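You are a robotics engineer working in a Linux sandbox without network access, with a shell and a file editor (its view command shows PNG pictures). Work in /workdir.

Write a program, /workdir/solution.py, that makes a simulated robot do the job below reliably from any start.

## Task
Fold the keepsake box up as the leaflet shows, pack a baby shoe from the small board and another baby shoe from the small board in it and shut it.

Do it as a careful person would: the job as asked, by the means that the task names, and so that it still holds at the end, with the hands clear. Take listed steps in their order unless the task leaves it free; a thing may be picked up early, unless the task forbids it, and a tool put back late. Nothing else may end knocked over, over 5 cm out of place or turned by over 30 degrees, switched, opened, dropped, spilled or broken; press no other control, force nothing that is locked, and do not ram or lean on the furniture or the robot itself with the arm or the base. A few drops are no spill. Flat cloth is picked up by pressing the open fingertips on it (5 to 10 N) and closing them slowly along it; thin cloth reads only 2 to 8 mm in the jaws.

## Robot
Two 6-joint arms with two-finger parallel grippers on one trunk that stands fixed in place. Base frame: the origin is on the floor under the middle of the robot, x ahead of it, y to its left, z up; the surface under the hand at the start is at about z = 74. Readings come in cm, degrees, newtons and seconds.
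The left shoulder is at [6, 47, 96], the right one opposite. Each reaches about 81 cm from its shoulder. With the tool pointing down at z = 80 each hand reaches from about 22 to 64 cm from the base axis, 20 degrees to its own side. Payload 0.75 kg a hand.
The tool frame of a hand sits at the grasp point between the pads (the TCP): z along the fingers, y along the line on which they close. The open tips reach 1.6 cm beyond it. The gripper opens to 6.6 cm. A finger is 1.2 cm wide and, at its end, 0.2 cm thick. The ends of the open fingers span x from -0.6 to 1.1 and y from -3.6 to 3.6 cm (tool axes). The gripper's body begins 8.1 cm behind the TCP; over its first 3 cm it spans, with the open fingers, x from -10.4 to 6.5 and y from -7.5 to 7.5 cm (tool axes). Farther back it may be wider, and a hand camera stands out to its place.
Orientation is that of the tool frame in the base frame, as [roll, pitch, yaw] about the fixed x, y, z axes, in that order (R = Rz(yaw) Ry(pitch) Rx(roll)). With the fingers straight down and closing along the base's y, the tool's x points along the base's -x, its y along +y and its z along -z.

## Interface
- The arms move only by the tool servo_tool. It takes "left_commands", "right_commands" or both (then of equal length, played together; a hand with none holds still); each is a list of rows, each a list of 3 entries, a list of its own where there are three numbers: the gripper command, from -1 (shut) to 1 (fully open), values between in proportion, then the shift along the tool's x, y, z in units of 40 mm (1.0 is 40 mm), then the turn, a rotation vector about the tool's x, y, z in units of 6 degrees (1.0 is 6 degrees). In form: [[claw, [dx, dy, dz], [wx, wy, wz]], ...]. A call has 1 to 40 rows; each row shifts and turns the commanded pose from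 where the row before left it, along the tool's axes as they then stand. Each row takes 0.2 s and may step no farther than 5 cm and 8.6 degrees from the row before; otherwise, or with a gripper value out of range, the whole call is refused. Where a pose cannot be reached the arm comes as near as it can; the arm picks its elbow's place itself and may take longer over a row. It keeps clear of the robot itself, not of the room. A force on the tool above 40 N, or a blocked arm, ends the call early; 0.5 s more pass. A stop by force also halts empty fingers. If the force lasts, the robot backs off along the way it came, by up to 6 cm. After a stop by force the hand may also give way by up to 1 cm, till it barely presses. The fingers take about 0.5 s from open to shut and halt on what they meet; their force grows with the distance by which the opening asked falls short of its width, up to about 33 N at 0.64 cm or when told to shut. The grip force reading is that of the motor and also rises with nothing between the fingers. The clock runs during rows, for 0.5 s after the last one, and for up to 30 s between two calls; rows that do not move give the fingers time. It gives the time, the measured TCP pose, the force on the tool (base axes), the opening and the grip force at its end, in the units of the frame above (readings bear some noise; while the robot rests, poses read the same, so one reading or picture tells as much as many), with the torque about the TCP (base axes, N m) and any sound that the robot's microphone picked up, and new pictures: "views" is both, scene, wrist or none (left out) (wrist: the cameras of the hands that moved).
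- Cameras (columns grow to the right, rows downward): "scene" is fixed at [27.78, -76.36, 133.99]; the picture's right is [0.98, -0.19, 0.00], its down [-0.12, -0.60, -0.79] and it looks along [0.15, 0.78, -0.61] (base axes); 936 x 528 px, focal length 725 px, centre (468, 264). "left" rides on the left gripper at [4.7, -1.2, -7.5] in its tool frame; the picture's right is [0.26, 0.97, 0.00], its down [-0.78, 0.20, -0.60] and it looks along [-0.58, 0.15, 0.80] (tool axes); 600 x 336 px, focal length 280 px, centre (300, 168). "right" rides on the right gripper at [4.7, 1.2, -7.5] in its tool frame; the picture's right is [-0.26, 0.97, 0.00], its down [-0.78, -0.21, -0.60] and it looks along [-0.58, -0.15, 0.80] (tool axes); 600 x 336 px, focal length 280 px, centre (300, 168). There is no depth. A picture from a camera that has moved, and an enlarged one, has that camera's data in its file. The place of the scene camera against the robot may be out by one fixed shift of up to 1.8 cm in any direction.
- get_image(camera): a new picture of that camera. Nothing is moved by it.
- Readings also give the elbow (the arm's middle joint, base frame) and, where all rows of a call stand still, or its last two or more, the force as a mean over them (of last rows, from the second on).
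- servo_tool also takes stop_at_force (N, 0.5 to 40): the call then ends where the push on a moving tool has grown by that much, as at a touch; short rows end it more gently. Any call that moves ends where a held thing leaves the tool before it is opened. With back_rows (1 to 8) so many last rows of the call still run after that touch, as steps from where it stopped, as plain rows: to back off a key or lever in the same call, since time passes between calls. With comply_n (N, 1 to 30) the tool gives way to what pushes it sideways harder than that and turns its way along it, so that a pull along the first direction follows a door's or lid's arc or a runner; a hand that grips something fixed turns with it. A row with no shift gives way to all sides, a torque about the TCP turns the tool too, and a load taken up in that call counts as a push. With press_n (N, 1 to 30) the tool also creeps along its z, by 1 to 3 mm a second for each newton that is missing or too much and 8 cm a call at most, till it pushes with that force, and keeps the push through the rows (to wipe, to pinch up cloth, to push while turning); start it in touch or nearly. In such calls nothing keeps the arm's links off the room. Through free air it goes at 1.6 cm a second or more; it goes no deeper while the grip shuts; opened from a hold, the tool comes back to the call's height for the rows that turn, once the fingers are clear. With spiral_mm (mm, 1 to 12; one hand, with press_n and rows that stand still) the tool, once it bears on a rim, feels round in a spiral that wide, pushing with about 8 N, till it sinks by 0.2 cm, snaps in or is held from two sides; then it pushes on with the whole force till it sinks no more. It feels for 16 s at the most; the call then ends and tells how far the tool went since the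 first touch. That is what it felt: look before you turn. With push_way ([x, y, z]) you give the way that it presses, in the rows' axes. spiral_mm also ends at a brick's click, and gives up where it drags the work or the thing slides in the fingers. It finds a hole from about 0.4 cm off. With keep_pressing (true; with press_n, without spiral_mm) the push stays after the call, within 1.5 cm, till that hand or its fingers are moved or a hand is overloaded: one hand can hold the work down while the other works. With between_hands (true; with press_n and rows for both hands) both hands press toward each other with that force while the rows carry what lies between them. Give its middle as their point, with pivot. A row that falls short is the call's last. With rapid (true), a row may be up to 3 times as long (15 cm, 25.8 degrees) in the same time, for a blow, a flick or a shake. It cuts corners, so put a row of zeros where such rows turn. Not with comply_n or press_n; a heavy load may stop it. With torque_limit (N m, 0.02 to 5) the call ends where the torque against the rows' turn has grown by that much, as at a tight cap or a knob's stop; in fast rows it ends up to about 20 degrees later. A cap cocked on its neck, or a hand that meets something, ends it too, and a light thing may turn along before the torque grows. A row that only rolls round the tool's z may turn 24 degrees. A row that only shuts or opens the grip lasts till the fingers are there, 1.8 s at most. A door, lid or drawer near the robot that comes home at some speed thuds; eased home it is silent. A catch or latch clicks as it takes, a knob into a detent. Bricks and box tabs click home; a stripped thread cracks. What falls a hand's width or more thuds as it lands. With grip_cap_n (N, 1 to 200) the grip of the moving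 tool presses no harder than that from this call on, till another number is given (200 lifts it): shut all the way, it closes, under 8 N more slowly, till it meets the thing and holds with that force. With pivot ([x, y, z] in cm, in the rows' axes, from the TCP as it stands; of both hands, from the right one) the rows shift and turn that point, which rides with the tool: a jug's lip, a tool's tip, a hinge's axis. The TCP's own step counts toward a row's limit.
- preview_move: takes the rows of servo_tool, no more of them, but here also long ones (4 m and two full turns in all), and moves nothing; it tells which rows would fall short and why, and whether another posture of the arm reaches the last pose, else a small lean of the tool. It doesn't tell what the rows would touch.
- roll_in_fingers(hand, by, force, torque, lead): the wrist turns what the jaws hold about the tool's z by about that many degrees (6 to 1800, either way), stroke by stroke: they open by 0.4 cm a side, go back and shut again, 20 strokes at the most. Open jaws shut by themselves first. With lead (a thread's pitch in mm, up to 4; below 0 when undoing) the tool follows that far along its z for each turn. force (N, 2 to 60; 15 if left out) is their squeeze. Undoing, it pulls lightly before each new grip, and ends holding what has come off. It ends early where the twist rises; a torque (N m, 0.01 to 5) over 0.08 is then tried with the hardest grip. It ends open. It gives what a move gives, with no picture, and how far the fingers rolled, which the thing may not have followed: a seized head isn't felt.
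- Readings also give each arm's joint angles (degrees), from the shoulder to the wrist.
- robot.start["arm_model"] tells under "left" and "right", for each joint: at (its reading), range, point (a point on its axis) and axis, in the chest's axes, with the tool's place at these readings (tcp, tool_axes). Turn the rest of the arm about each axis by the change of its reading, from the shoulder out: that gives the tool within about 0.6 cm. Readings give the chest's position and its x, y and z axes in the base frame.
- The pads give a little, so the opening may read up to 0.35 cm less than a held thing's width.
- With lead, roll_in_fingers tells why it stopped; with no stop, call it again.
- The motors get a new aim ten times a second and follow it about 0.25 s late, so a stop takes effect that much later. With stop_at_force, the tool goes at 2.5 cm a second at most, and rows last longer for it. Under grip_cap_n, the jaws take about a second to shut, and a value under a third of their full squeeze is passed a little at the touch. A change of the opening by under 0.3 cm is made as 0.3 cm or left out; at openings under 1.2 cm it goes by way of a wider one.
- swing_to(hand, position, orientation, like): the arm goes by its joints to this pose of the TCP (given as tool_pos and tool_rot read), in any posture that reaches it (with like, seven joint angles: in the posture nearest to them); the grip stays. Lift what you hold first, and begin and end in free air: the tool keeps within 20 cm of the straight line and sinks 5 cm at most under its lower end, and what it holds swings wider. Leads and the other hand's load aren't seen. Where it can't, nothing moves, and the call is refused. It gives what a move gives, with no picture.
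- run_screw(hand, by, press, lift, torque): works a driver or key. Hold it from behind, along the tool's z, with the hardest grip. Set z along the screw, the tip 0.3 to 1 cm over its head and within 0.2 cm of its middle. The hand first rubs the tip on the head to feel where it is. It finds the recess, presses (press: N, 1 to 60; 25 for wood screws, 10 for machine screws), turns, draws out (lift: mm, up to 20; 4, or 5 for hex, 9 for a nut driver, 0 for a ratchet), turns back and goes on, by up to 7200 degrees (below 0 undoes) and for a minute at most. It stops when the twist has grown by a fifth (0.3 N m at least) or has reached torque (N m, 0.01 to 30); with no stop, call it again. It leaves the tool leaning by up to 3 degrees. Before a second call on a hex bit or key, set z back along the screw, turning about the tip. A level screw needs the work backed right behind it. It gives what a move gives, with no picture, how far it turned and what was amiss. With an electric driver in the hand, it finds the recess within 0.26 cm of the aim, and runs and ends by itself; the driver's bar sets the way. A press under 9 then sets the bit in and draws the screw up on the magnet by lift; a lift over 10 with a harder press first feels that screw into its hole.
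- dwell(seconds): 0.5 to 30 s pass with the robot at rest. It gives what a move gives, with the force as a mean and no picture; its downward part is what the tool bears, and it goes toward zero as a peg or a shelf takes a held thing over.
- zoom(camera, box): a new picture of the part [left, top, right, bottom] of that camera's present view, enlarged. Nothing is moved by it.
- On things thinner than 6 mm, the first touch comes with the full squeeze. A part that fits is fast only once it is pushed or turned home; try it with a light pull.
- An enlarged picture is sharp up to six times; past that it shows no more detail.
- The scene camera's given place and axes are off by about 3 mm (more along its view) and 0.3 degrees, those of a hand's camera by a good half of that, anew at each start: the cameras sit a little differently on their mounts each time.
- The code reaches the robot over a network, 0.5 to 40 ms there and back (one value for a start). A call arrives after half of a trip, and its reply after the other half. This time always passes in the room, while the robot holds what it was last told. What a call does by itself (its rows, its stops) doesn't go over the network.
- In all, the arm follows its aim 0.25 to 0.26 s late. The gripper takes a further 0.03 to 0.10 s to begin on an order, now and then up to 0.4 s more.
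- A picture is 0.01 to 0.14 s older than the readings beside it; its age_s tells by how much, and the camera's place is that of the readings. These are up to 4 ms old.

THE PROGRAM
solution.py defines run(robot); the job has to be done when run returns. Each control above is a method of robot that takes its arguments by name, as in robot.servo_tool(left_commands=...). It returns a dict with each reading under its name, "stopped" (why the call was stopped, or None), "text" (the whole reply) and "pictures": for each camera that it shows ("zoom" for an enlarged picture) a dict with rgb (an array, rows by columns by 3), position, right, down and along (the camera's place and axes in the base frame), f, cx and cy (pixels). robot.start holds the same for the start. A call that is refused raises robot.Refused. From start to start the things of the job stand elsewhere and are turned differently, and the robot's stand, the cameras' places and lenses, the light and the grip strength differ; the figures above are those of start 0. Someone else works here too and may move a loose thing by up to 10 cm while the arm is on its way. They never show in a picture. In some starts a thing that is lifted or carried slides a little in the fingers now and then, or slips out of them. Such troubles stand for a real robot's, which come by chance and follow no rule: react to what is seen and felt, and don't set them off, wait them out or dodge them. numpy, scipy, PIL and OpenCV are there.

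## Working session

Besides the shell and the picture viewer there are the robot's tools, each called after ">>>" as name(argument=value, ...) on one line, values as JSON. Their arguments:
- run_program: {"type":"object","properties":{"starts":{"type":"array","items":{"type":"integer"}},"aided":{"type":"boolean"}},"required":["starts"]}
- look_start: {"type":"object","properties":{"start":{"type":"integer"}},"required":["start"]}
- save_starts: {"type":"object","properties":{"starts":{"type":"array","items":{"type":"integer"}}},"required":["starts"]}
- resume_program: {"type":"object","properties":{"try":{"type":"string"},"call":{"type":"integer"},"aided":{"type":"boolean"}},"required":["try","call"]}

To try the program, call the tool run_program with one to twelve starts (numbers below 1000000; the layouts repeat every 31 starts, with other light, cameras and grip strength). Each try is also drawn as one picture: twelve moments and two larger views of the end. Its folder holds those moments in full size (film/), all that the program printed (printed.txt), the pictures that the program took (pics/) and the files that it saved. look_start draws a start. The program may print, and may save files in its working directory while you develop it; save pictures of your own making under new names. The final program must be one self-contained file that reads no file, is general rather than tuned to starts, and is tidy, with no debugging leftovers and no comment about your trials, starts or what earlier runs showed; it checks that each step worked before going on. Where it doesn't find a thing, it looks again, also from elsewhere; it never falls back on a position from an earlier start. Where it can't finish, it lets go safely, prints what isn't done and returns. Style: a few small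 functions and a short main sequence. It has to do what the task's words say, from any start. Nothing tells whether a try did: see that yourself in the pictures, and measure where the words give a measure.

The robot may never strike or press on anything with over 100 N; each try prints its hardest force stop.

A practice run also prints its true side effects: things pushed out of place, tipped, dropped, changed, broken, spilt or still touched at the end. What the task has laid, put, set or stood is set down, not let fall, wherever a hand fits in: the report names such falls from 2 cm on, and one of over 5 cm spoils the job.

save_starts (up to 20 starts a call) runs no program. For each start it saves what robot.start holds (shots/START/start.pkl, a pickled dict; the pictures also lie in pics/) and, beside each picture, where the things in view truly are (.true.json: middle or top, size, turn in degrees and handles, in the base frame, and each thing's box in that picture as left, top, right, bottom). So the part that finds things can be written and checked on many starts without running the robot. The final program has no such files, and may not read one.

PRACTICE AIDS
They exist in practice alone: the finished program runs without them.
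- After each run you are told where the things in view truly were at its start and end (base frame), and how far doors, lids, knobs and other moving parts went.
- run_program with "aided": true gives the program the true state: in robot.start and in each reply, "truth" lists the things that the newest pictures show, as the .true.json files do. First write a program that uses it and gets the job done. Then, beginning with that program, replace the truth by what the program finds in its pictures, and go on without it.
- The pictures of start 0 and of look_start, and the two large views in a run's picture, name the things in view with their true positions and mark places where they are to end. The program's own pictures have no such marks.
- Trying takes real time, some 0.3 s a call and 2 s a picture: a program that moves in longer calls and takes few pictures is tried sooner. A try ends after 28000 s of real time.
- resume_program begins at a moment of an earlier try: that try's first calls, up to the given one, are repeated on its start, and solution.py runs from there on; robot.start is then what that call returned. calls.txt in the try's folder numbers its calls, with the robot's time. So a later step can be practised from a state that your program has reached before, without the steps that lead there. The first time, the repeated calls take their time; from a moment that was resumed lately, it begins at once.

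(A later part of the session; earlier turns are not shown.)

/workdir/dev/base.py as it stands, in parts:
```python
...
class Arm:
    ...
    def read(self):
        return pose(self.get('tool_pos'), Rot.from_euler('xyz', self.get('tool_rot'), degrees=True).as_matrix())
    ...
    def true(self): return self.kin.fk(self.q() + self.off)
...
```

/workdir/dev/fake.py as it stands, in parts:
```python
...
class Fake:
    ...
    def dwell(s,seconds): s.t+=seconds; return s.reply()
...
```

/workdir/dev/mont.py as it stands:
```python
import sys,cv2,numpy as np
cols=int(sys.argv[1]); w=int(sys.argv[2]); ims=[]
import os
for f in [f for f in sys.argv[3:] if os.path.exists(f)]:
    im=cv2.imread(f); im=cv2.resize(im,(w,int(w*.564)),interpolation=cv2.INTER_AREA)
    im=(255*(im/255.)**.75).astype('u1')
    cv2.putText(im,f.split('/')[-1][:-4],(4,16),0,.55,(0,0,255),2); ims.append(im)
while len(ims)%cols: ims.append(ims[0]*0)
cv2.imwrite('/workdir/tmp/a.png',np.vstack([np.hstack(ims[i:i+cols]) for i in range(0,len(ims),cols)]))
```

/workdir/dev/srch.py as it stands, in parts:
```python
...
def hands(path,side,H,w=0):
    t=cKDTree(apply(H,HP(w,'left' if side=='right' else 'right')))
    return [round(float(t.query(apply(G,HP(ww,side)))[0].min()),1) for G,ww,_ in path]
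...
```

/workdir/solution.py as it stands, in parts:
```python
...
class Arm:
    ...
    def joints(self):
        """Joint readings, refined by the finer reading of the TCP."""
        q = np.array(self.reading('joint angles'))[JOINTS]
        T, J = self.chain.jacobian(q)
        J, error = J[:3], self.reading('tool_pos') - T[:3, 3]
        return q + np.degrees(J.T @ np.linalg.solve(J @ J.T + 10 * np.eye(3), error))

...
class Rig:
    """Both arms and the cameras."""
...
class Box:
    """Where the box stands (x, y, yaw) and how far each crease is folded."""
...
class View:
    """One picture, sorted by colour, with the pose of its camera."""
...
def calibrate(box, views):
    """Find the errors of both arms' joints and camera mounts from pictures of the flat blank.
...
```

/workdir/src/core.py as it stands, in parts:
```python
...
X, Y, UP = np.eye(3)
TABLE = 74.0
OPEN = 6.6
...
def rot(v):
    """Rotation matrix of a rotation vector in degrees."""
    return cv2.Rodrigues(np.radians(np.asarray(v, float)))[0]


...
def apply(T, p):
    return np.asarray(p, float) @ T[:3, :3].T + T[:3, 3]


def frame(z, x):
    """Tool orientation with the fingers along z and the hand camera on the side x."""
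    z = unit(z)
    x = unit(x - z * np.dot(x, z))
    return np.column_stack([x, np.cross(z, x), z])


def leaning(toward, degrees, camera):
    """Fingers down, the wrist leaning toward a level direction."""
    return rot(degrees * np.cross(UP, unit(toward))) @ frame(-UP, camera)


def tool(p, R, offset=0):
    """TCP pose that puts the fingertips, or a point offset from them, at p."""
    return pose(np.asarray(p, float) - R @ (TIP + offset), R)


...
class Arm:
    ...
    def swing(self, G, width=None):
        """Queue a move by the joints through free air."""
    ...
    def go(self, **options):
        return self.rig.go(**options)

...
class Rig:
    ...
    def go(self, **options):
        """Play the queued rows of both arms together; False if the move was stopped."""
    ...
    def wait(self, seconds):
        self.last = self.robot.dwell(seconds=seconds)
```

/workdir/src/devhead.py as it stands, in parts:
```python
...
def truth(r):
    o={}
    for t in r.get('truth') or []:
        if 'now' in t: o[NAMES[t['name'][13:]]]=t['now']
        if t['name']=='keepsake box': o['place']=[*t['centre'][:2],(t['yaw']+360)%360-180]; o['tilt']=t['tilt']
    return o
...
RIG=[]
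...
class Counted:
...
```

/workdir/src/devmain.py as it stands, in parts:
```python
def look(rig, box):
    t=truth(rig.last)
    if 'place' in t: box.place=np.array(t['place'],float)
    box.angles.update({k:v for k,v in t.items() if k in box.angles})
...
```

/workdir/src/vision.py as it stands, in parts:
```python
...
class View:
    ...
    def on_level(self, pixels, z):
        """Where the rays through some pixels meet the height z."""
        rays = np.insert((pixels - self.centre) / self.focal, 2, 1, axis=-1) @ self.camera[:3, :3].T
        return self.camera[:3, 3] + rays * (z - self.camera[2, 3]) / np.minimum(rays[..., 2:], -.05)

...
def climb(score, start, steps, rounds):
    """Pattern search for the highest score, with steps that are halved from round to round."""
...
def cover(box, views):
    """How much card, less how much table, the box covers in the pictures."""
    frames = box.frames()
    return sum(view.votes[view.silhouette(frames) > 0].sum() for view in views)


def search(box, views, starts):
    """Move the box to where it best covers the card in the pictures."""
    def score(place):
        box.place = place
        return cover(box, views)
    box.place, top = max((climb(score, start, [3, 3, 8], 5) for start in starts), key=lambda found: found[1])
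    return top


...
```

```bash
cd /workdir; cat src/devhead.py src/devmain.py src/m1.py src/m2.py src/x5.py dev/b.sh dev/l.sh dev/fake.py
```

```text
import pickle, os
np.set_printoptions(precision=1, suppress=True, linewidth=200)
NAMES={'right side':'near wall','left side':'far wall','right front ear':'near front ear','left front ear':'far front ear','right back ear':'near back ear','left back ear':'far back ear','front wall':'front','wall top':'top','inner wall':'inner','back wall':'back','lid':'lid','right lid wing':'near wing','left lid wing':'far wing','lid flap':'flap'}
OFF0 = {'left': [1.27,0.15,-0.12,-2.45,-1.14,-0.21], 'right': [-0.8,-0.15,-0.03,1.72,0.93,-2.71]}
def truth(r):
    o={}
    for t in r.get('truth') or []:
        if 'now' in t: o[NAMES[t['name'][13:]]]=t['now']
        if t['name']=='keepsake box': o['place']=[*t['centre'][:2],(t['yaw']+360)%360-180]; o['tilt']=t['tilt']
    return o
def short(o): return ' '.join(f"{''.join(w[0] for w in k.split()) if ' ' in k else k}{'g' if 'wing' in k else ''}={v:.0f}" for k,v in o.items() if k!='place' and abs(v)>.9)+f" {o.get('place')}"
RIG=[]
def log(tag,arm=None,box=None,only=None):
    r=RIG[0].last; s=''; t=truth(r)
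    if only: t={k:v for k,v in t.items() if k in only or k in('place','tilt')}
    if arm: s=f"{apply(np.linalg.inv(box.frame())@arm.pose(),TIP)} F{np.array(arm.reading('ft_force'))} w{arm.reading('grip_width')}"
    print(f"#{RIG[0].robot.n}",tag,s,short(t))
def snap(name,P=None,half=22,cam='scene'):
    rig=RIG[0]
    if (getattr(rig.robot.r,'fake',0)==1): return
    if cam!='scene': c=rig.robot.get_image(camera=cam)['pictures'][cam]
    else:
        c=rig.start['pictures']['scene']; D=np.array(P)-c['position']; d=D@c['along']; x,y=D@c['right']/d*c['f']+c['cx'],D@c['down']/d*c['f']+c['cy']; w=half*c['f']/d
        c=rig.robot.zoom(camera='scene',box=[int(v) for v in (max(0,x-w),max(0,y-w*.56),min(936,x+w),min(528,y+w*.56))])['pictures']['zoom']
    cv2.imwrite(name+'.png',c['rgb'][...,::-1])
class Counted:
    def __init__(s,r): s.r=r; s.n=0; s.start=r.start; s.Refused=r.Refused
    def __getattr__(s,k):
        def f(**a):
            s.n+=1; o=getattr(s.r,k)(**a)
            if o.get('stopped'): print('STOP',s.n,o['stopped'][:150])
            elif k=='servo_tool' and 'short' in o['text']: print('SHORT',s.n,[l for l in o['text'].split('\n') if 'short' in l][0][:200])
            for l in o.get('text','').split('\n'):
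                if any(w in l.lower() for w in ('click','sound','heard','thud','microph')): print('SOUND',s.n,l[:200])
            return o
        return f
import builtins
def print(*a, **k):
    if FAKE: return builtins.print(*a, **k)
    with open('log.txt','a') as f: builtins.print(*a, file=f)
def look(rig, box):
    t=truth(rig.last)
    if 'place' in t: box.place=np.array(t['place'],float)
    box.angles.update({k:v for k,v in t.items() if k in box.angles})
def setup(robot):
    robot=Counted(robot)
    if 'arm_model' not in robot.start or 'scene' not in robot.start.get('pictures',{}):
        s0=pickle.load(open('/workdir/shots/0/start.pkl','rb'))
        robot.start=dict(robot.start,arm_model=s0['arm_model'],pictures=s0['pictures']); robot.start.setdefault('chest position',s0['chest position'])
    rig=Rig(robot); RIG[:]=[rig]
    for a in rig.arms:
        a.offsets=np.array(OFF0[a.side])*(not (getattr(robot.r,'fake',0)==1))
    box=Box([41,-1.6,9]); RIG.append(box); look(rig,box)
    return rig,box
def refresh(rig,box):
    if not (getattr(rig.robot.r,'fake',0)==1):
        rig.last=dict(rig.last,truth=rig.robot.get_image(camera='scene')['truth'])
    look(rig,box)
def run(robot):
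    rig,box=setup(robot)
    park(rig.left); park(rig.right).go(); refresh(rig,box)
    fold_sides(rig,box); log('SIDES')
    fold_ears(rig,box); log('EARS')
    fold_front(rig,box); log('FRONT')
def run(robot):
    rig,box=setup(robot); refresh(rig,box)
    if getattr(robot,'fake',0)==1: box.angles.update({'far wall':63,'near wall':63}); park(rig.left); park(rig.right).go()
    fold_ears(rig,box); log('EARS')
    fold_front(rig,box); log('FRONT')
TRAY={'far wall':90,'near wall':90,'far front ear':90,'near front ear':90,'far back ear':88,'near back ear':88,'front':90,'top':80,'inner':99}
def run(robot):
    rig,box=setup(robot); refresh(rig,box)
    box.angles.update(TRAY); box.angles.update({'far wing':100,'near wing':94})
    if FAKE:
        box.place=np.array([32.5,6.7,8.]); park(rig.left); park(rig.right).go()
    box.angles["flap"]=52
    shut_lid(rig,box)
#!/bin/bash
cd /workdir; cat src/core.py src/model.py src/vision.py src/devhead.py src/steps.py src/devmain.py "$@" > solution.py; python3 -c "import solution"
#!/bin/bash
# l.sh pattern [n]
cd /workdir; f=$(ls -d runs/* | tail -1); grep -E "$1" $f/log.txt | cut -c1-${3:-190} | tail -${2:-60}
import sys,pickle,numpy as np,importlib,io,contextlib
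sys.path.insert(0,'/workdir'); sys.path.insert(0,'/workdir/dev')
import solution as S
S.FAKE=1; S.ACTIVE=[]
from scipy.spatial import cKDTree
import itertools
def hullpts(a,b,n=6):
    out=[]
    for s in np.linspace(0,1,n):
        x0,x1,y0,y1,z=np.array(a)*(1-s)+np.array(b)*s
        for x in np.linspace(x0,x1,max(2,int(abs(x1-x0)/1.)+1)):
            for y in np.linspace(y0,y1,max(2,int(abs(y1-y0)/1.)+1)): out.append((x,y,z))
    return np.array(out)
def hand(w,side):
    s=1 if side=='right' else -1; P={}
    for f in (1,-1):
        P[f'finger{f}']=np.vstack([hullpts((-.2,.8,f*w/2,f*(w/2+.25),1.6),(-2.4,2.8,f*(w/2+.5),f*(w/2+2.9),-4.1),8),hullpts((-2.4,2.8,f*(w/2+.5),f*(w/2+2.9),-4.1),(-2.4,2.8,f*(w/2+.5),f*(w/2+2.9),-8.1),4)])
    P['rail']=hullpts((-2.6,2.6,-7.5,7.5,-8.1),(-2.6,2.6,-7.5,7.5,-10.6),3)
    P['body']=hullpts((-3,3,-3,3,-10.6),(-3,3,-3,3,-23),10)
    P['cam']=hullpts((3.4,6.5,s*1.2-1.3,s*1.2+1.3,-7.2),(3.4,6.5,s*1.2-1.3,s*1.2+1.3,-10.2),3)
    P['mount']=hullpts((-10.8,-2,-2.5,2.5,-8.3),(-10.8,-2,-2.5,2.5,-14),5)
    return np.vstack(list(P.values())),np.concatenate([[k]*len(v) for k,v in P.items()])
SG=np.array(list(itertools.product((1,-1),repeat=6))).T
def phantom(ch,q):
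    T,J=ch.jacobian(q); J=J.copy(); J[:3]/=100
    return np.linalg.norm((np.linalg.inv(J.T)[:3]*(S.LAG+[0,.008*q[1],0,0,0,0])/S.GIVE)@SG,axis=0).max()
class Fake:
    fake=1
    class Refused(Exception): pass
    def __init__(s,n,state=None):
        s.start=pickle.load(open(f'/workdir/shots/{n}/start.pkl','rb')); s.ch={a:S.Chain(s.start,a) for a in('left','right')}
        s.q={a:np.array(s.start[a+'_joint angles'])[S.JOINTS] for a in s.ch}; s.w={a:6.6 for a in s.ch}; s.T={a:s.ch[a].forward(s.q[a]) for a in s.ch}; s.n=0; s.t=0; s.trace=[]
        s.start=dict(s.start,**s.reply())
    def reply(s):
        r={'stopped':None,'text':''}
        for a in s.ch:
            r[a+'_tool_pos']=s.ch[a].forward(s.q[a])[:3,3]; r[a+'_joint angles']=np.insert(s.q[a],2,0); r[a+'_grip_width']=max(s.w[a],.3); r[a+'_ft_force']=np.zeros(3); r[a+'_grasp_force']=20
        return r
    def dwell(s,seconds): s.t+=seconds; return s.reply()
    def servo_tool(s,left_commands=None,right_commands=None,**o):
        f=sys._getframe(); S.ACTIVE[:]=[]
        while f:
            if f.f_code.co_name in('raise_panel','fold_ear'): S.ACTIVE+=[f.f_locals['name']]+['front','top']*(f.f_locals['name']=='inner')
            if f.f_code.co_name=='roll_over': S.ACTIVE+=['front','top','inner','near front ear']
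            S.ACTIVE+=list(f.f_locals.get('ACT',[])); f=f.f_back
        s.n+=1; C={'left':left_commands,'right':right_commands}; W={}
        def warn(k,v,txt):
            if k not in W or v<W[k][0]: W[k]=(v,txt)
        n=len(left_commands or right_commands); s.t+=.2*n+.5
        for i in range(n):
            pts={}
            for a in s.ch:
                if C[a]:
                    c,d,r=C[a][i]; assert np.linalg.norm(d)*4<5 and np.linalg.norm(r)*6<8.6,(s.n,d,r)
                    s.T[a]=s.T[a]@S.pose(np.array(d)*4,S.rot(np.array(r)*6)); s.w[a]=(c+1)*3.3
                    s.q[a],m=s.ch[a].inverse(s.T[a],s.q[a]); q=s.q[a]
                    if m>.1: warn(a+'miss',-m,f'{a} miss {m:.1f}')
                    if abs(q[4])<7: warn(a+'pitch',abs(q[4]),f'{a} pitch {q[4]:.0f}')
                    ph=phantom(s.ch[a],q)
                    if ph>33.5: warn(a+'ph',-ph,f'{a} phantom {ph:.0f} q{q.round(0)} at {s.T[a][:3,3].round(0)}')
                    if abs(q[5])>168: warn(a+'roll',-abs(q[5]),f'{a} roll {q[5]:.0f}')
                    d=np.linalg.norm(s.T[a][:3,3]-20*s.T[a][:3,2]-s.ch[a].points[1])
                ar=[x for x in S.RIG[0].arms if x.side==a][0]
                T=s.ch[a].forward(s.q[a]-(ar.bend+S.LAG*ar.way)*1) if ar.load.any() else s.T[a]
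                P,N=hand(s.w[a],a); P=S.apply(T,P); pts[a]=(P,N)
                if C[a]:
                    k=(P[:,0]<19)&(P[:,2]<84)
                    if k.any(): warn(a+'stand',P[k,0].min(),f'{a} {N[k][0]} near stand x={P[k,0].min():.1f} z={P[k,2].min():.1f}')
                    lf=51+(P[:,2]-74)*.5-P[:,0]; k=(lf<-2.1)&(abs(P[:,1])<20)
                    if k.any(): warn(a+'leaf',lf[k].min(),f'{a} {N[k][0]} leaflet {lf[k].min():.1f}')
                    body=np.array(['finger' not in x for x in N])
                    if P[body,2].min()<75.5: warn(a+'table',P[body,2].min(),f'{a} body z {P[body,2].min():.1f}')
                    k=(P[:,1]>17)&(P[:,2]<79)
                    if k.any(): warn(a+'shoe',P[k,2].min(),f'{a} {N[k][0]} in shoe zone y={P[k,1].max():.1f} z={P[k,2].min():.1f}')
            box=S.RIG[1]
            for a in s.ch:
                if not C[a]: continue
                P,N=pts[a]
                for nm in box.angles:
                    F=box.frame(nm)
                    if abs(F[2,2])>.97 and F[2,3]<74.5: continue
                    if nm in S.ACTIVE: continue
                    L=S.apply(np.linalg.inv(F),P); o=np.array(S.PANELS[nm][3]); lo,hi=np.r_[o.min(0),0],np.r_[o.max(0),.3]
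                    d=np.linalg.norm(np.maximum(0,np.maximum(lo-L,L-hi)),axis=1)
                    for j in np.nonzero(d<.55)[0]: d[j]=np.hypot(max(0,abs(L[j,2]-.15)-.15),max(0,-S.cv2.pointPolygonTest(o.astype(np.float32),(float(L[j,0]),float(L[j,1])),True)))
                    k=d.argmin()
                    if d[k]<.55: warn(a+nm,d[k],f'{a} {N[k]} {d[k]:.1f} from {nm}')
            d,j=cKDTree(pts['left'][0]).query(pts['right'][0],distance_upper_bound=3); k=d.argmin()
            if d[k]<1.6: warn('hands',d[k],f"hands {d[k]:.1f} L.{pts['left'][1][j[k]]} R.{pts['right'][1][k]} row{i}/{n}")
        if W:
            f=sys._getframe(); st=[]
            while f:
                if f.f_code.co_filename.endswith('solution.py') and f.f_code.co_name not in('f','go','run'): st.append(f'{f.f_code.co_name}:{f.f_lineno}')
                f=f.f_back
            print('!!',s.n,'<'.join(st),'; '.join(v[1] for v in W.values()),file=sys.stderr)
        return s.reply()
if __name__=='__main__':
    f=Fake(int(sys.argv[1]) if len(sys.argv)>1 else 0)
    with contextlib.redirect_stdout(io.StringIO()) as o:
        try: S.run(f)
        except S.Failure as e:
            import traceback; print('FAIL',e,[f'{x.name}:{x.lineno}' for x in traceback.extract_tb(e.__traceback__)][2:],file=sys.stderr)
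    print('calls',f.n,'time',f.t, o.getvalue().strip().split('\n')[-1][:200])
```

```bash
cd /workdir; python3 dev/mont.py 2 800 start0/pics/000_scene.png start0/pics/000_right.png start0/pics/000_left.png shots/5/pics/000_scene.png 2>&1 || ls shots/5 shots/5/pics; cat shots/0/pics/000_scene.true.json | head -c 5000; ls runs/006*; cat dev/fit0.py | head -60
```

```text
{"time_s": 0.0, "things": [{"name": "keepsake box", "centre": [41.0, -1.6, 74.1], "size": [16.3, 16.3, 0.3], "yaw": -171.0, "tilt": 0, "foot_top_z": [74.0, 74.3], "box": [377, 233, 534, 334]}, {"name": "baby shoe", "centre": [44.2, 27.9, 76.2], "size": [4.4, 10.7, 3.6], "yaw": -68.0, "tilt": 0, "foot_top_z": [74.4, 78.0], "box": [410, 147, 470, 176]}, {"name": "keepsake box inside", "top": [41.0, -1.8, 74.3], "size": [13.6, 12.6], "yaw": -171.0}, {"name": "baby shoe", "centre": [30.9, 23.5, 76.2], "size": [4.4, 10.7, 3.6], "yaw": -73.0, "tilt": 0, "foot_top_z": [74.4, 78.0], "box": [327, 169, 395, 198]}, {"name": "keepsake box right side", "centre": [30.2, -3.4, 74.1], "moves": "turns", "axis": [-0.16, 0.99, 0.0], "pivot": [32.9, -2.9, 74.1], "now": -0.0, "shut_open": [90.0, 0.0], "box": [339, 258, 411, 343]}, {"name": "keepsake box right back ear", "centre": [32.0, -14.0, 74.1], "handles": [[32.8, -16.2, 74.1]], "moves": "turns", "axis": [-0.99, -0.16, 0.0], "pivot": [31.4, -11.1, 74.1], "now": 0.0, "shut_open": [90.0, 0.0], "box": [369, 331, 424, 374]}, {"name": "keepsake box back wall", "centre": [42.8, -12.4, 74.1], "moves": "turns", "axis": [-0.99, -0.16, 0.0], "pivot": [42.3, -9.6, 74.1], "now": -0.0, "shut_open": [90.0, 0.0], "box": [412, 302, 553, 364]}, {"name": "keepsake box right front ear", "centre": [28.5, 7.2, 74.1], "handles": [[28.5, 9.5, 74.1]], "moves": "turns", "axis": [0.99, 0.16, 0.0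], "pivot": [28.9, 4.3, 74.1], "now": -0.0, "shut_open": [90.0, 0.0], "box": [334, 235, 376, 266]}, {"name": "keepsake box right lid wing", "centre": [34.9, -24.6, 74.1], "handles": [[33.3, -26.2, 74.1]], "moves": "turns", "axis": [-0.16, 0.99, 0.0], "pivot": [36.9, -23.9, 74.1], "now": 0.0, "shut_open": [90.0, 0.0], "box": [405, 365, 474, 460]}, {"name": "keepsake box lid", "centre": [44.5, -22.6, 74.1], "moves": "turns", "axis": [-0.99, -0.16, 0.0], "pivot": [43.2, -15.1, 74.1], "now": 0.0, "shut_open": [90.0, 0.0], "box": [429, 330, 612, 465]}, {"name": "keepsake box front wall", "centre": [39.2, 9.2, 74.1], "moves": "turns", "axis": [0.99, 0.16, 0.0], "pivot": [39.6, 6.5, 74.1], "now": -0.0, "shut_open": [90.0, 0.0], "box": [366, 213, 487, 257]}, {"name": "keepsake box left side", "centre": [51.8, 0.2, 74.1], "moves": "turns", "axis": [0.16, -0.99, 0.0], "pivot": [49.0, -0.2, 74.1], "now": -0.0, "shut_open": [90.0, 0.0], "box": [488, 227, 571, 301]}, {"name": "keepsake box left back ear", "centre": [53.5, -10.4, 74.1], "handles": [[52.8, -12.8, 74.1]], "moves": "turns", "axis": [-0.99, -0.16, 0.0], "pivot": [53.1, -7.5, 74.1], "now": 0.0, "shut_open": [90.0, 0.0], "box": [535, 291, 585, 331]}, {"name": "keepsake box wall top", "centre": [38.7, 12.2, 74.1], "moves": "turns", "axis": [0.99, 0.16, 0.0], "pivot": [38.7, 11.9, 74.1], "now": -0.0, "shut_open": [90.0, 0.0], "box": [368, 211, 471, 235]}, {"name": "small board", "centre": [37.5, 25.8, 74.2], "size": [7.0, 28.0, 0.4], "yaw": -71.0, "tilt": 0, "foot_top_z": [74.0, 74.4], "box": [312, 148, 487, 212]}, {"name": "keepsake box inner wall", "centre": [38.2, 15.2, 74.1], "handles": [[37.9, 17.1, 74.1]], "moves": "turns", "axis": [0.99, 0.16, 0.0], "pivot": [38.6, 12.6, 74.1], "now": -0.0, "shut_open": [90.0, 0.0], "box":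 [361, 194, 469, 232]}]}runs/006_start0:
calls.txt
d.pkl
e.pkl
film
film.png
pics
printed.txt
solution.py

runs/006_start4:
calls.txt
d.pkl
e.pkl
film
film.png
pics
printed.txt
solution.py
import sys; sys.path.insert(0,'/workdir/dev')
from base import *
from scipy.ndimage import map_coordinates
HALF=[(0,19.78),(2.8,19.78),(2.9,20.05),(6.05,20.05),(6.15,19.78),(7.57,19.78),(7.9,14.3),(7.9,13.66),(8.28,13.66),(8.28,8.0),(8.48,8.0),(8.48,13.75),(12.4,13.75),(13.45,11.9),(13.45,7.9),(13.65,7.9),
(13.65,-7.9),(13.45,-7.9),(13.45,-11.9),(12.4,-13.75),(8.48,-13.75),(8.48,-8),(8.28,-8),(8.28,-13.66),(7.85,-13.66),(7.85,-14.2),(9.0,-14.4),(10.3,-15.7),(11.5,-17.3),(12.45,-19.2),(12.45,-26.3),(7.9,-28.1),(7.9,-28.95),(7.4,-28.95),(6.1,-33.5),(0,-33.5)]
def outline(half=HALF,step=.5):
    P=np.array(half+[(-u,v) for u,v in half[::-1]],float); pts=[];nr=[]
    for a,b in zip(P[:-1],P[1:]):
        L=np.linalg.norm(b-a)
        if L<1.5 or (abs(a[0]-b[0])<.01 and 8.2<abs(a[0])<8.5): continue
        t=(b-a)/L
        for s in np.linspace(.4,L-.4,max(2,int(L/step))): pts.append([*(a+t*s),0]); nr.append([-t[1],t[0],0])
    return np.array(pts),np.array(nr)
def campose(c):
    R=Rot.from_matrix(np.column_stack([c['right'],c['down'],c['along']])).as_matrix(); return pose(c['position'],R)
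def proj(C,c,P):
    Q=(P-C[:3,3])@C[:3,:3]; z=np.maximum(Q[...,2],1e-3)
    return np.stack([Q[...,0]/z*c['f']+c['cx'],Q[...,1]/z*c['f']+c['cy']],-1),Q[...,2]
def feats(c):
    im=cv2.GaussianBlur(c['rgb'].astype('f4'),(0,0),.6); s=im.sum(2)+30
    return (im[...,1]-im[...,0])/s,(im[...,0]-im[...,2])/s
def samp(im,xy): return map_coordinates(im,[xy[...,1]-.5,xy[...,0]-.5],order=1,cval=np.nan)
def match(c,F,C,P,N,rad):
    x,d=proj(C,c,P); n=proj(C,c,P+.1*N)[0]-x
    t=proj(C,c,P+.1*np.cross(N,UP))[0]-x; t/=np.linalg.norm(t,axis=1)[:,None]+1e-9
    m=np.stack([-t[:,1],t[:,0]],1); m*=np.sign((m*n).sum(1))[:,None]
    s=np.arange(-rad-4,rad+4.1,.5); X=x[:,None]+s[None,:,None]*m[:,None]
    g=samp(F[0],X); w=samp(F[1],X)
    inn=g[:,2:-14]; out=g[:,14:-2]; ok=(inn>.07)&(out<.02)&(w[:,16:]>.05)
    gr=np.where(ok,g[:,7:-9]-g[:,9:-7],0); gr=np.nan_to_num(gr)
    sc=gr*np.exp(-.5*(s[8:-8]/rad)**2); k=sc.argmax(1); i=np.arange(len(P))
    good=(gr[i,k]>.02)&(d>2)
    kk=np.clip(k[:,None]+np.arange(-3,4),0,gr.shape[1]-1); G=np.nan_to_num(g[:,7:-9]-g[:,9:-7]); ww=np.maximum(G[i[:,None],kk],0)+1e-9
    return x+((s[8:-8][kk]*ww).sum(1)/ww.sum(1))[:,None]*m,m,good
def fitcam(c,P,N,C0,rads=(40,30,20,14,10,6,4,3,3),sig=(1.,4.)):
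    F=feats(c); C=C0.copy(); 
    for rad in rads:
        y,m,good=match(c,F,C,P,N,rad)
        for it in range(3):
            def res(C): return ((proj(C,c,P[good])[0]-y[good])*m[good]).sum(1)
            r=res(C); J=np.stack([(res(mv(C,np.eye(6)[i]*.01))-r)/.01 for i in range(6)],1)
            sg=max(.5,rad/4); w=1/(1+(r/sg)**2)/sg**2/4
            pr=np.r_[C[:3,3]-C0[:3,3],logr(C[:3,:3]@C0[:3,:3].T)]; W=np.diag([1/sig[0]**2]*3+[1/sig[1]**2]*3)
            H=J.T@(J*w[:,None])+W
            C=mv(C,-np.linalg.solve(H,J.T@(w*r)+W@pr))
    return C,r,H,(y[good],m[good],P[good])
def mv(C,d): return pose(C[:3,3]+d[:3],rotv(d[3:])@C[:3,:3])
if __name__=='__main__':
    import glob
    for f in sorted(glob.glob('runs/006*/d.pkl')):
        D=pickle.load(open(f,'rb')); B=pose([*D['box']['centre'][:2],74.3],rotv([0,0,D['box']['yaw']+180]))
        P,N=outline(); P=P@B[:3,:3].T+B[:3,3]; N=N@B[:3,:3].T; ims=[]; acc=0;cnt=0
        for p in D['pics']:
            c=p['c']; C0=campose(c); C,r,H,mt=fitcam(c,P,N,C0)
            Tt=C@np.linalg.inv(C0)@p['T']; sd=np.sqrt(np.diag(np.linalg.inv(H)))
            p['C']=C;p['H']=H;p['mt']=mt;p['ok']=np.median(abs(r))<.5 and len(r)>40
            print(p['side'][0],np.round(p['q']).astype(int),len(r),round(np.median(abs(r)),2),'dcam',C[:3,3]-C0[:3,3],'dtcp',Tt[:3,3]-p['T'][:3,3],'rot',logr(C[:3,:3]@C0[:3,:3].T),'tool',logr(p['T'][:3,:3].T@Tt[:3,:3]),'sd',sd[:3].max().round(2))
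            if p['ok'] and sd[:3].max()<.15:
                V,U=np.meshgrid(np.arange(22,-36,-1/30),np.arange(15,-15,-1/30)); Q=np.stack([U,V,0*U],-1)@B[:3,:3].T+B[:3,3]
                x,d=proj(C,c,Q); x=(x-.5).astype('f4'); w=cv2.remap(c['rgb'],x[...,0],x[...,1],cv2.INTER_CUBIC).astype('f4')
```

View /workdir/tmp/a.png

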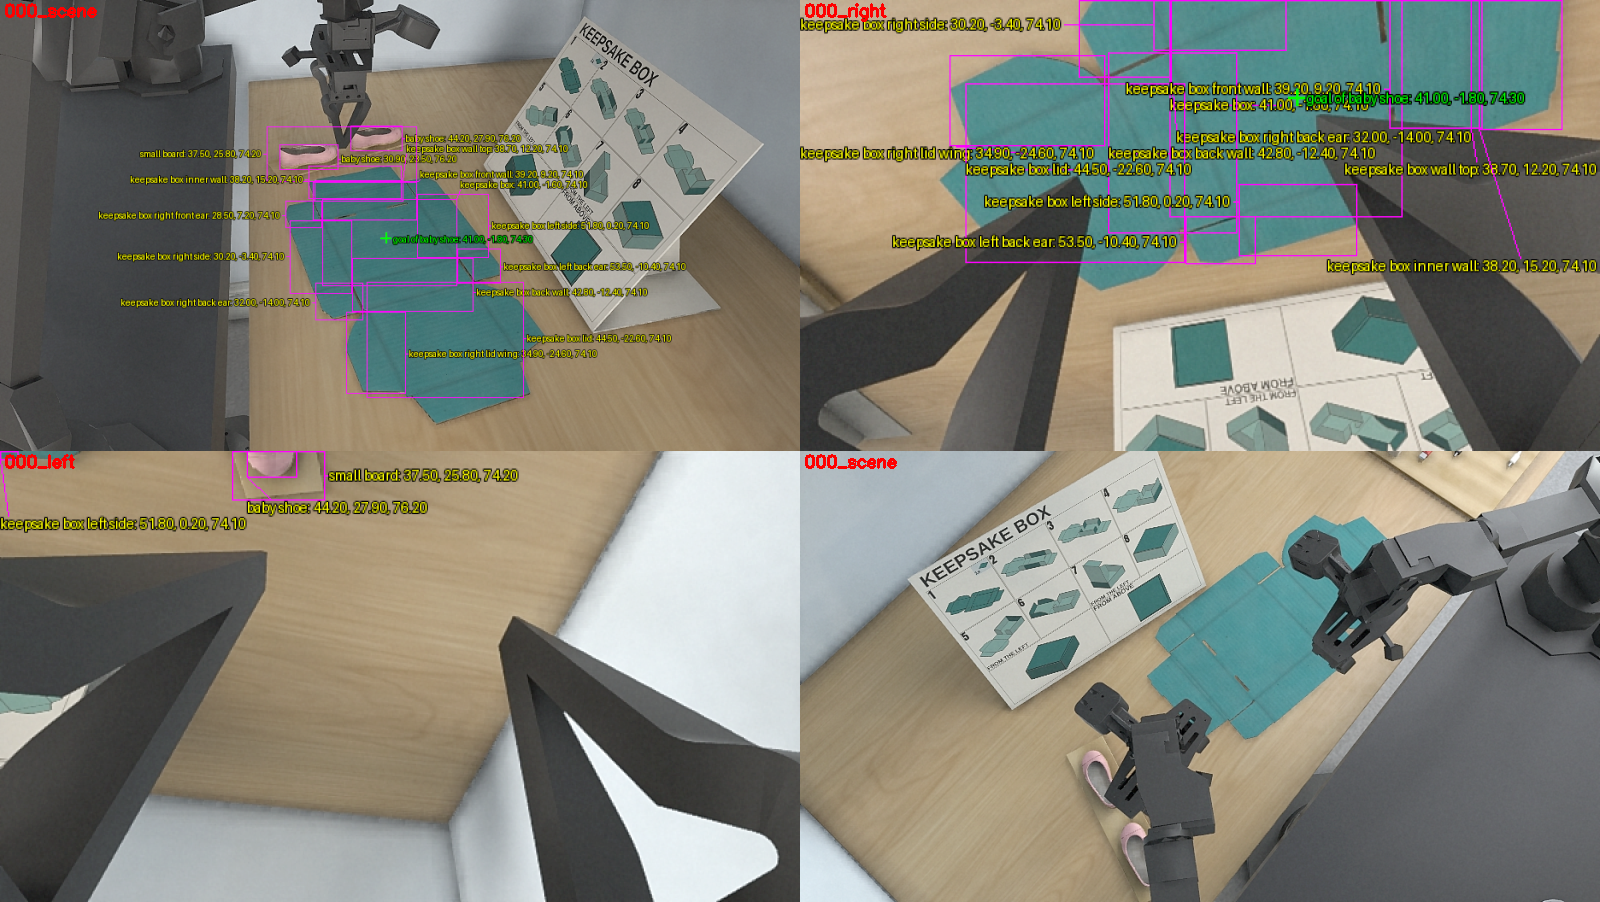

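```bash
cd /workdir; cat > tmp/c1.py <<'E'
import sys,pickle,time,json,glob; sys.path.insert(0,'/workdir')
import solution as S
from solution import *
S.FAKE=1
print=builtins.print
print({round(t['foot_top_z'][0],2) for f in glob.glob('shots/*/pics/000_scene.true.json') for t in json.load(open(f))['things'] if t['name']=='keepsake box'})
for f in sorted(glob.glob('runs/006*/d.pkl')):
    D=pickle.load(open(f,'rb'))
    class R: start=D['start']
    rig=Rig(R); views=[]
    for p in D['pics']:
        arm=getattr(rig,p['side']); q=np.array(p['q'])
        if len(q)==6: q=np.insert(q,2,0)
        rig.last=dict(rig.last,**{p['side']+'_joint angles':q,p['side']+'_tool_pos':p['T'][:3,3]})
        views.append(View(p['c'],arm))
    tr=[*D['box']['centre'][:2],(D['box']['yaw']+360)%360-180]
    box=Box(np.array(tr)+[1,-1,1]); t=time.time()
    res=calibrate(box,views)
    print(f,tr,box.place.round(2).tolist(),time.time()-t)
    for a in rig.arms: print(a.side,a.offsets.round(2).tolist(),a.mount.round(2).tolist())
    for v,r in zip(views,res): print(v.arm.side,v.joints.round(0),len(r),np.median(abs(r)).round(2) if len(r) else None)
E
python3 tmp/c1.py
```

```text
{74.0}
runs/006_start0/d.pkl [41.0, -1.6, 9.0] [41.1, -1.68, 9.04] 5.647550106048584
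left [1.23, 0.12, -0.15, -2.45, -1.16, -0.2] [0.24, 0.11, 0.09, 0.0, 0.09, 0.05]
right [-0.93, -0.2, 0.02, 1.73, 0.91, -2.7] [0.01, -0.13, -0.24, -0.14, 0.08, 0.04]
right [ 56.  15. 106. -40.  45. -59.] 104 0.3
right [ 47.  42.  48.  -0.  86. -95.] 99 0.21
right [ 76.  20.  94. -29.  67. -57.] 84 0.19
right [ 53.  21. 113.  50.  21. -69.] 82 0.22
right [ 45.  28.  73.  -6.  76. -45.] 121 0.34
right [41. 52. 28.  8. 98. 96.] 115 0.39
right [ 62.  -8. 136. -46.  32.  44.] 119 0.14
right [ 13.  29.  96.  45.  75. -50.] 95 0.25
right [ 41.   4. 119. -16.  26. -67.] 142 0.42
right [ 65.   6. 114. -10.  45.  79.] 137 0.38
right [  21.   30.   95.   30.   57. -101.] 131 0.29
right [ 63.  27.  89.  -2.  48. 132.] 82 0.29
right [55. 29. 70.  8. 74. -3.] 96 0.33
right [37. 36. 77. 12. 63. 43.] 62 0.31
right [ 28.  25.  89.  27.  82. -91.] 89 0.22
right [ 72.  53.  44. -36.  99. -17.] 114 0.23
left [53. 54. 42.  5. 88.  8.] 101 0.4
left [ 36.  32.  72.  15.  81. -81.] 105 0.27
left [ 57.  30.  82. -11.  48.  54.] 73 0.19
left [ 59.  34.  80. -11.  59. -83.] 57 0.32
left [  63.   38.   61.    0.   57. -163.] 75 0.21
left [ 50.  36.  70.  10.  66. -76.] 91 0.32
left [ 68.  23. 104. -34.  46.  11.] 148 0.18
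left [ 38.  49.  51.  37.  72. -89.] 92 0.47
left [ 77.  45.  51. -35.  86. -11.] 133 0.26
left [  70.   37.   69.  -21.   76. -153.] 73 0.17
left [ 72.  26.  97. -46.  38.  18.] 126 0.23
left [ 60.  41.  61. -19.  43. 154.] 108 0.25
left [ 58.  20.  98.  11.  33. 143.] 92 0.32
left [ 52.  18.  97.  27.  40. -38.] 112 0.23
left [ 48.  12. 102.  24.  58. -55.] 108 0.27
left [ 54.  26.  90. -21.  43.  39.] 44 0.1
runs/006_start4/d.pkl [44.6, -1.7, -1.0] [44.13, -1.69, -0.9] 5.344671010971069
left [1.86, 0.21, 0.12, -5.77, -0.08, 0.02] [0.02, 0.01, 0.17, 0.2, 0.01, 0.01]
right [0.64, 0.42, -0.94, -1.43, 2.19, 4.49] [0.06, -0.18, 0.2, -0.03, 0.01, 0.03]
right [40. 53. 48. 23. 70.  6.] 49 0.38
right [ 59.  37.  76.  -1.  56. 138.] 30 0.4
right [ 57.   9. 105.  10.  43. 101.] 147 0.39
right [45. 18. 98. 15. 41. 67.] 110 0.34
right [27. 38. 70. 21. 85. 65.] 73 0.56
right [40. 53. 49. 33. 71. 98.] 33 0.84
right [ 71.  16. 111. -33.  41.   1.] 119 0.42
right [ 34.  40.  69.  13.  63. -34.] 82 0.31
right [ 50.  30.  88.  -6.  32. -24.] 68 0.25
right [  64.   57.   45.  -40.   86. -159.] 55 0.47
right [ 66.  35.  81. -44.  85. -36.] 83 0.22
right [ 68.  32.  94. -35.  66. 125.] 99 0.22
right [ 70.  28.  74. -25.  77. -49.] 103 0.12
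right [ 61.  48.  59. -25.  59.  17.] 58 0.37
right [ 30.  28.  74.  16.  64. -37.] 74 0.29
right [ 70.  16.  94. -33.  60. -58.] 102 0.22
left [ 41.  57.  33.  22.  81. -70.] 50 14.88
left [ 64.   7. 113. -14.  38. -61.] 107 0.61
left [ 53.  38.  68. -18.  60. -64.] 78 0.51
left [ 42.  27.  86.  35.  62. -17.] 114 0.4
left [ 62.  27.  89. -37.  35. -44.] 113 0.53
left [ 35.  23.  97.  40.  34. -94.] 78 0.5
left [ 35.  24.  87.  19.  48. -49.] 106 0.21
left [ 38.  24.  99.  22.  48. -83.] 80 0.33
left [40. 35. 65. 36. 73. 92.] 98 0.48
left [ 67.  -7. 139. -60.  32.  43.] 144 0.41
left [ 45.  16. 100.  -5.  35. -21.] 99 0.17
left [ 26.  44.  62.  40.  78. -43.] 112 0.61
left [ 67.  31.  77. -34.  50.  83.] 93 0.37
left [56. 45. 59. -9. 49. 59.] 73 0.26
left [ 65.  37.  72. -11.  45. -44.] 100 0.65
left [ 52.  43.  58.  -3.  67. -82.] 96 0.42
```

```bash
cd /workdir; cat >> src/vision.py <<'E'
E
python3 - <<'E'
import re
p='src/vision.py'; s=open(p).read()
s=s.replace('''def search(box, views, starts):
    """Move the box to where it best covers the card in the pictures."""
    def score(place):
        box.place = place
        return cover(box, views)
    box.place, top = max((climb(score, start, [3, 3, 8], 5) for start in starts), key=lambda found: found[1])
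    return top
''','''def search(box, views, starts, names=()):
    """Move the box, and turn the named creases, to where it best covers the card in the pictures."""
    def score(values):
        box.place = np.array(values[:3])
        box.angles.update(zip(names, np.clip(values[3:], 0, 130)))
        return cover(box, views)
    tries = [climb(score, start, [3, 3, 8] + [24] * len(names), 5) for start in starts]
    return score(max(tries, key=lambda found: found[1])[0])
''')
open(p,'w').write(s)
p='src/core.py'; s=open(p).read()
s=s.replace('''        self.last = self.robot.dwell(seconds=seconds)
''','''        self.last = self.robot.dwell(seconds=seconds)

    def picture(self, camera):
        return self.robot.get_image(camera=camera)['pictures'][camera]
''')
open(p,'w').write(s)
E
cat > src/look.py <<'E'
# ---------------------------------------------------------------- finding the box

# Where the fingertips stand for the pictures that calibrate the arms, given for the left hand: x, distance
# from the middle of the blank, height, the side of the camera in degrees, and the lean away from it.
SURVEY = [(36, 15, 21, 90, 0), (44, 13, 11, 60, -12), (27, 14, 12, 150, -5), (34, 13, 22, 195, 12), (40, 13, 13, 250, -8)]


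def hand_views(rig):
    """Pictures from the hands that are not at work."""
    rig.wait(.5)
    return [View(rig.picture(arm.side), arm) for arm in rig.arms if arm.free and not arm.load.any()]


def spot_box(view):
    """The flat blank as the scene camera sees it, or None."""
    rows, columns = np.nonzero(view.card)
    points = view.on_level(np.column_stack([columns, rows]), TABLE)
    points = points[(np.abs(points[:, 0] - 40) < 25) & (np.abs(points[:, 1] + 5) < 45)]
    if len(points) < 1500:
        return None
    box, middle = Box([0, 0, 0]), np.median(points, 0)
    search(box, [view], [[*(middle + rot(yaw * UP) @ (5 * Y))[:2], yaw] for yaw in range(-60, 61, 30)])
    return box


def survey(rig, box):
    """Look at the flat blank from all round with both hands."""
    views, middle = [], apply(box.frame(), [0, -5, 0])
    for x, aside, height, azimuth, lean in SURVEY:
        for arm in rig.arms:
            side = rot(arm.sign * azimuth * UP) @ X
            arm.swing(tool([x, middle[1] + arm.sign * aside, TABLE + height], leaning(-side, lean, side)), OPEN)
        rig.go()
        views += hand_views(rig)
    return views
E
cat tmp/v1.py
```

```text
import sys,time,json,glob; sys.path.insert(0,'/workdir')
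from solution import *
from builtins import print
class R: pass
for n in range(31):
    st=pickle.load(open(f'/workdir/shots/{n}/start.pkl','rb')); r=R(); r.start=st; rig=Rig(r)
    tr=[t for f in glob.glob(f'/workdir/shots/{n}/pics/*.true.json') for t in json.load(open(f)) if t['name']=='keepsake box'] if 0 else None
    for f in glob.glob(f'/workdir/shots/{n}/pics/*.true.json'):
        d=json.load(open(f)); d=d if isinstance(d,list) else d.get('things',d)
        for t in d:
            if t['name']=='keepsake box': tr=np.r_[t['centre'][:2],(t['yaw']+360)%360-180]
    t0=time.time(); v=View(st['pictures']['scene']); box=Box([40,0,0])
    P=v.on_level(np.argwhere(v.card)[:,::-1],TABLE); c=np.median(P,0)
    top=search(box,[v],[[*(c[:2]+6*rot(y*UP)[:2,1]),y] for y in range(-60,61,30)])
    print(n,tr,box.place-tr,round(top),round(time.time()-t0,1))
```

```bash
cd /workdir; cat > dev/b.sh <<'E'
#!/bin/bash
cd /workdir; cat src/core.py src/model.py src/vision.py src/look.py src/devhead.py src/steps.py src/devmain.py "$@" > solution.py; python3 -c "import solution"
E
cat >> src/devmain.py <<'E'
RECORD=[]
_View=View
class View(_View):
    def __init__(s,picture,arm=None):
        _View.__init__(s,picture,arm)
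        s.raw=dict(picture,rgb=cv2.imencode('.jpg',picture['rgb'],[1,97])[1])
def keep(name,views,**k):
    pickle.dump(dict(k,views=[(v.raw,getattr(v,'arm',None) and v.arm.side,getattr(v,'joints',None)) for v in views],cal={a.side:(a.offsets,a.mount) for a in RIG[0].arms},start={k:v for k,v in RIG[0].start.items() if k!='pictures'}),open(name+'.pkl','wb'))
_hv=hand_views
def hand_views(rig): return [] if FAKE else _hv(rig)
E
cat > src/x6.py <<'E'
def run(robot):
    robot=Counted(robot); rig=Rig(robot); RIG[:]=[rig]
    box=spot_box(View(robot.start['pictures']['scene'])); RIG.append(box); print(box.place,truth(robot.start).get('place'))
    views=survey(rig,box); n=len(views)
    SURVEY[:]=[(30,14,10,215,0),(42,18,18,170,-10),(33,20,14,110,-25),(45,14,16,100,-20),(30,13,18,40,0),(36,14,10,90,15)]
    views+=survey(rig,box)
    if not FAKE: keep('cal',views,n=n,place=box.place,truth=truth(rig.last))
E
dev/b.sh src/x6.py; for n in 0 1 2 3 4 5 6 7 8 9 10 11 12 13 14 15 16 17 18 19 20 21 22 23 24 25 26 27 28 29 30; do python3 dev/fake.py $n 2>&1 | cut -c1-220; done | head -70
```

```text
!! 11 survey:553 hands 0.3 L.mount R.mount row7/9
calls 11 time 27.099999999999998 [40.1 -2.2  9.5] None
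!! 1 survey:553 left phantom 36 q[ 56.  39.  50.  -0.  91. -35.] at [36.  3. 96.]
!! 2 survey:553 left phantom 54 q[ 46.  55.  39.  12.  83. -75.] at [44.  2. 86.]
!! 3 survey:553 left phantom 48 q[ 47.  52.  42.  11.  82. -68.] at [43.  1. 88.]
!! 4 survey:553 left phantom 57 q[ 53.  47.  36.  12. 102.  71.] at [35.  2. 96.]
!! 5 survey:553 left phantom 75 q[ 56.  57.  31.  -7.  96. 125.] at [40.  1. 89.]
!! 6 survey:553 left phantom 54 q[ 57.  52.  39.  -5.  92. 120.] at [38.  1. 90.]
!! 11 survey:553 left phantom 72 q[ 59.  61.  33.  -8. 100. -31.] at [36.  2. 84.]; hands 0.1 L.mount R.mount row8/9
calls 11 time 27.299999999999997 [44.2 -6.6 -7. ] None
!! 1 survey:553 left phantom 57 q[ 57.  47.  36.  -0.  98. -33.] at [36.  0. 96.]
!! 2 survey:553 left phantom 227 q[ 49.  62.  18.  10.  94. -65.] at [43. -1. 90.]
!! 3 survey:553 left phantom 113 q[ 49.  59.  25.  10.  89. -64.] at [43. -2. 91.]
!! 4 survey:553 left phantom 27038778214793320 q[ 57.  62.  11.  10. 111.  69.] at [34. -2. 94.]
FAIL the left hand cannot reach [40. -1. 89.] ['survey:552', 'swing:199']
calls 4 time 11.4 [ 46.5 -10.1  33. ] None
!! 1 survey:553 right phantom 42 q[57. 40. 44.  0. 96. 50.] at [35. -2. 98.]
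!! 11 survey:553 hands 0.1 L.mount R.mount row7/9
calls 11 time 27.099999999999998 [32.4  7.7  2. ] None
!! 2 survey:553 left phantom 34 q[ 43.  47.  54.  12.  76. -79.] at [44.  5. 86.]
!! 5 survey:553 left phantom 36 q[ 54.  46.  52.  -7.  86. 124.] at [40.  5. 89.]
!! 11 survey:553 hands 0.4 L.mount R.mount row7/9; left phantom 36 q[ 57.  50.  53.  -8.  90. -31.] at [36.  5. 84.]
calls 11 time 27.099999999999998 [44.8 -3.1 -0.5] None
!! 1 survey:553 left phantom 108 q[ 58.  53.  25.  -0. 103. -32.] at [36. -1. 96.]
FAIL the left hand cannot reach [44. -3. 87.] ['survey:552', 'swing:199']
calls 1 time 3.7 [ 42.  -10.7 -10.5] None
!! 2 survey:553 left phantom 36 q[ 44.  48.  52.  12.  77. -78.] at [44.  5. 86.]
!! 4 survey:553 left phantom 35 q[51. 38. 51. 11. 96. 68.] at [35.  5. 97.]
!! 5 survey:553 left phantom 38 q[ 54.  48.  49.  -7.  87. 124.] at [40.  4. 89.]
!! 11 survey:553 hands 0.4 L.mount R.mount row8/9; left phantom 38 q[ 57.  52.  51.  -8.  91. -31.] at [36.  5. 84.]
calls 11 time 27.099999999999998 [38.3 -3.8 15.5] None
!! 11 survey:553 hands 0.2 L.mount R.mount row7/9
calls 11 time 27.3 [49.1 -0.5  5. ] None
!! 2 survey:553 left phantom 40 q[ 44.  50.  48.  12.  78. -77.] at [44.  4. 86.]
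!! 3 survey:553 left phantom 37 q[ 46.  47.  51.  11.  77. -70.] at [43.  3. 88.]
!! 4 survey:553 left phantom 39 q[52. 41. 47. 11. 98. 69.] at [35.  3. 97.]
!! 5 survey:553 left phantom 44 q[ 55.  50.  44.  -7.  90. 125.] at [40.  3. 89.]
!! 6 survey:553 left phantom 37 q[ 56.  46.  51.  -5.  86. 119.] at [38.  3. 89.]
!! 11 survey:553 hands 0.3 L.mount R.mount row8/9; left phantom 44 q[ 58.  54.  45.  -8.  94. -31.] at [36.  4. 84.]
calls 11 time 27.099999999999998 [44.5 -4.7 -7. ] None
!! 11 survey:553 hands 0.3 L.mount R.mount row7/9
calls 11 time 27.099999999999998 [49.8 -1.2  3.5] None
!! 2 survey:553 left phantom 44 q[ 45.  52.  45.  12.  80. -76.] at [44.  3. 86.]
!! 3 survey:553 left phantom 40 q[ 47.  49.  48.  11.  79. -69.] at [43.  3. 88.]
!! 4 survey:553 left phantom 44 q[52. 43. 43. 11. 99. 69.] at [35.  3. 97.]
!! 5 survey:553 left phantom 52 q[ 55.  53.  40.  -7.  92. 125.] at [40.  2. 89.]
!! 6 survey:553 left phantom 41 q[ 56.  48.  47.  -5.  88. 120.] at [38.  2. 89.]
!! 11 survey:553 hands 0.2 L.mount R.mount row8/9; left phantom 51 q[ 58.  57.  41.  -8.  96. -31.] at [36.  3. 84.]
calls 11 time 27.099999999999998 [ 36.8  -5.7 -21.5] None
!! 1 survey:553 left phantom 52 q[ 57.  46.  38.  -0.  97. -33.] at [36.  1. 96.]
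!! 2 survey:553 left phantom 221 q[ 47.  66.  18.  12.  92. -71.] at [44. -1. 86.]
!! 3 survey:553 left phantom 144 q[ 49.  62.  22.  10.  91. -64.] at [43. -1. 88.]
!! 4 survey:553 left phantom 1003 q[ 55.  60.  10.  13. 114.  75.] at [35. -1. 96.]
FAIL the left hand cannot reach [40. -1. 89.] ['survey:552', 'swing:199']
calls 4 time 11.2 [ 48.6  -9.  -10. ] None
!! 1 survey:553 left phantom 41 q[ 57.  42.  45.  -0.  94. -34.] at [36.  2. 96.]
!! 2 survey:553 left phantom 76 q[ 47.  59.  31.  12.  86. -73.] at [44.  1. 86.]
!! 3 survey:553 left phantom 64 q[ 48.  56.  35.  11.  85. -66.] at [43. -0. 88.]
!! 4 survey:553 left phantom 91 q[ 54.  52.  27.  12. 106.  72.] at [35.  0. 96.]
!! 5 survey:553 left phantom 327 q[ 57.  65.  16.  -7. 104. 125.] at [40.  0. 88.]
!! 6 survey:553 left phantom 115 q[ 57.  59.  24.  -6.  99. 120.] at [39. -1. 90.]
!! 11 survey:553 left phantom 251 q[ 59.  69.  17.  -8. 108. -31.] at [36.  1. 84.]; hands 0.0 L.mount R.mount row7/9
calls 11 time 27.7 [42.8 -7.9 14. ] None
!! 1 survey:553 left phantom 89 q[ 58.  51.  27.  -0. 102. -32.] at [36. -1. 96.]
FAIL the left hand cannot reach [44. -2. 87.] ['survey:552', 'swing:199']
calls 1 time 3.7 [ 42.7 -11.4 -37. ] None
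!! 1 survey:553 left phantom 52 q[ 57.  45.  39.  -0.  97. -33.] at [36.  1. 96.]
!! 2 survey:553 left phantom 217 q[ 47.  66.  18.  12.  92. -71.] at [44. -1. 86.]
!! 3 survey:553 left phantom 142 q[ 49.  62.  22.  11.  91. -64.] at [43. -1. 88.]
!! 4 survey:553 left phantom 831 q[ 55.  59.  13.  12. 113.  75.] at [35. -1. 96.]
```

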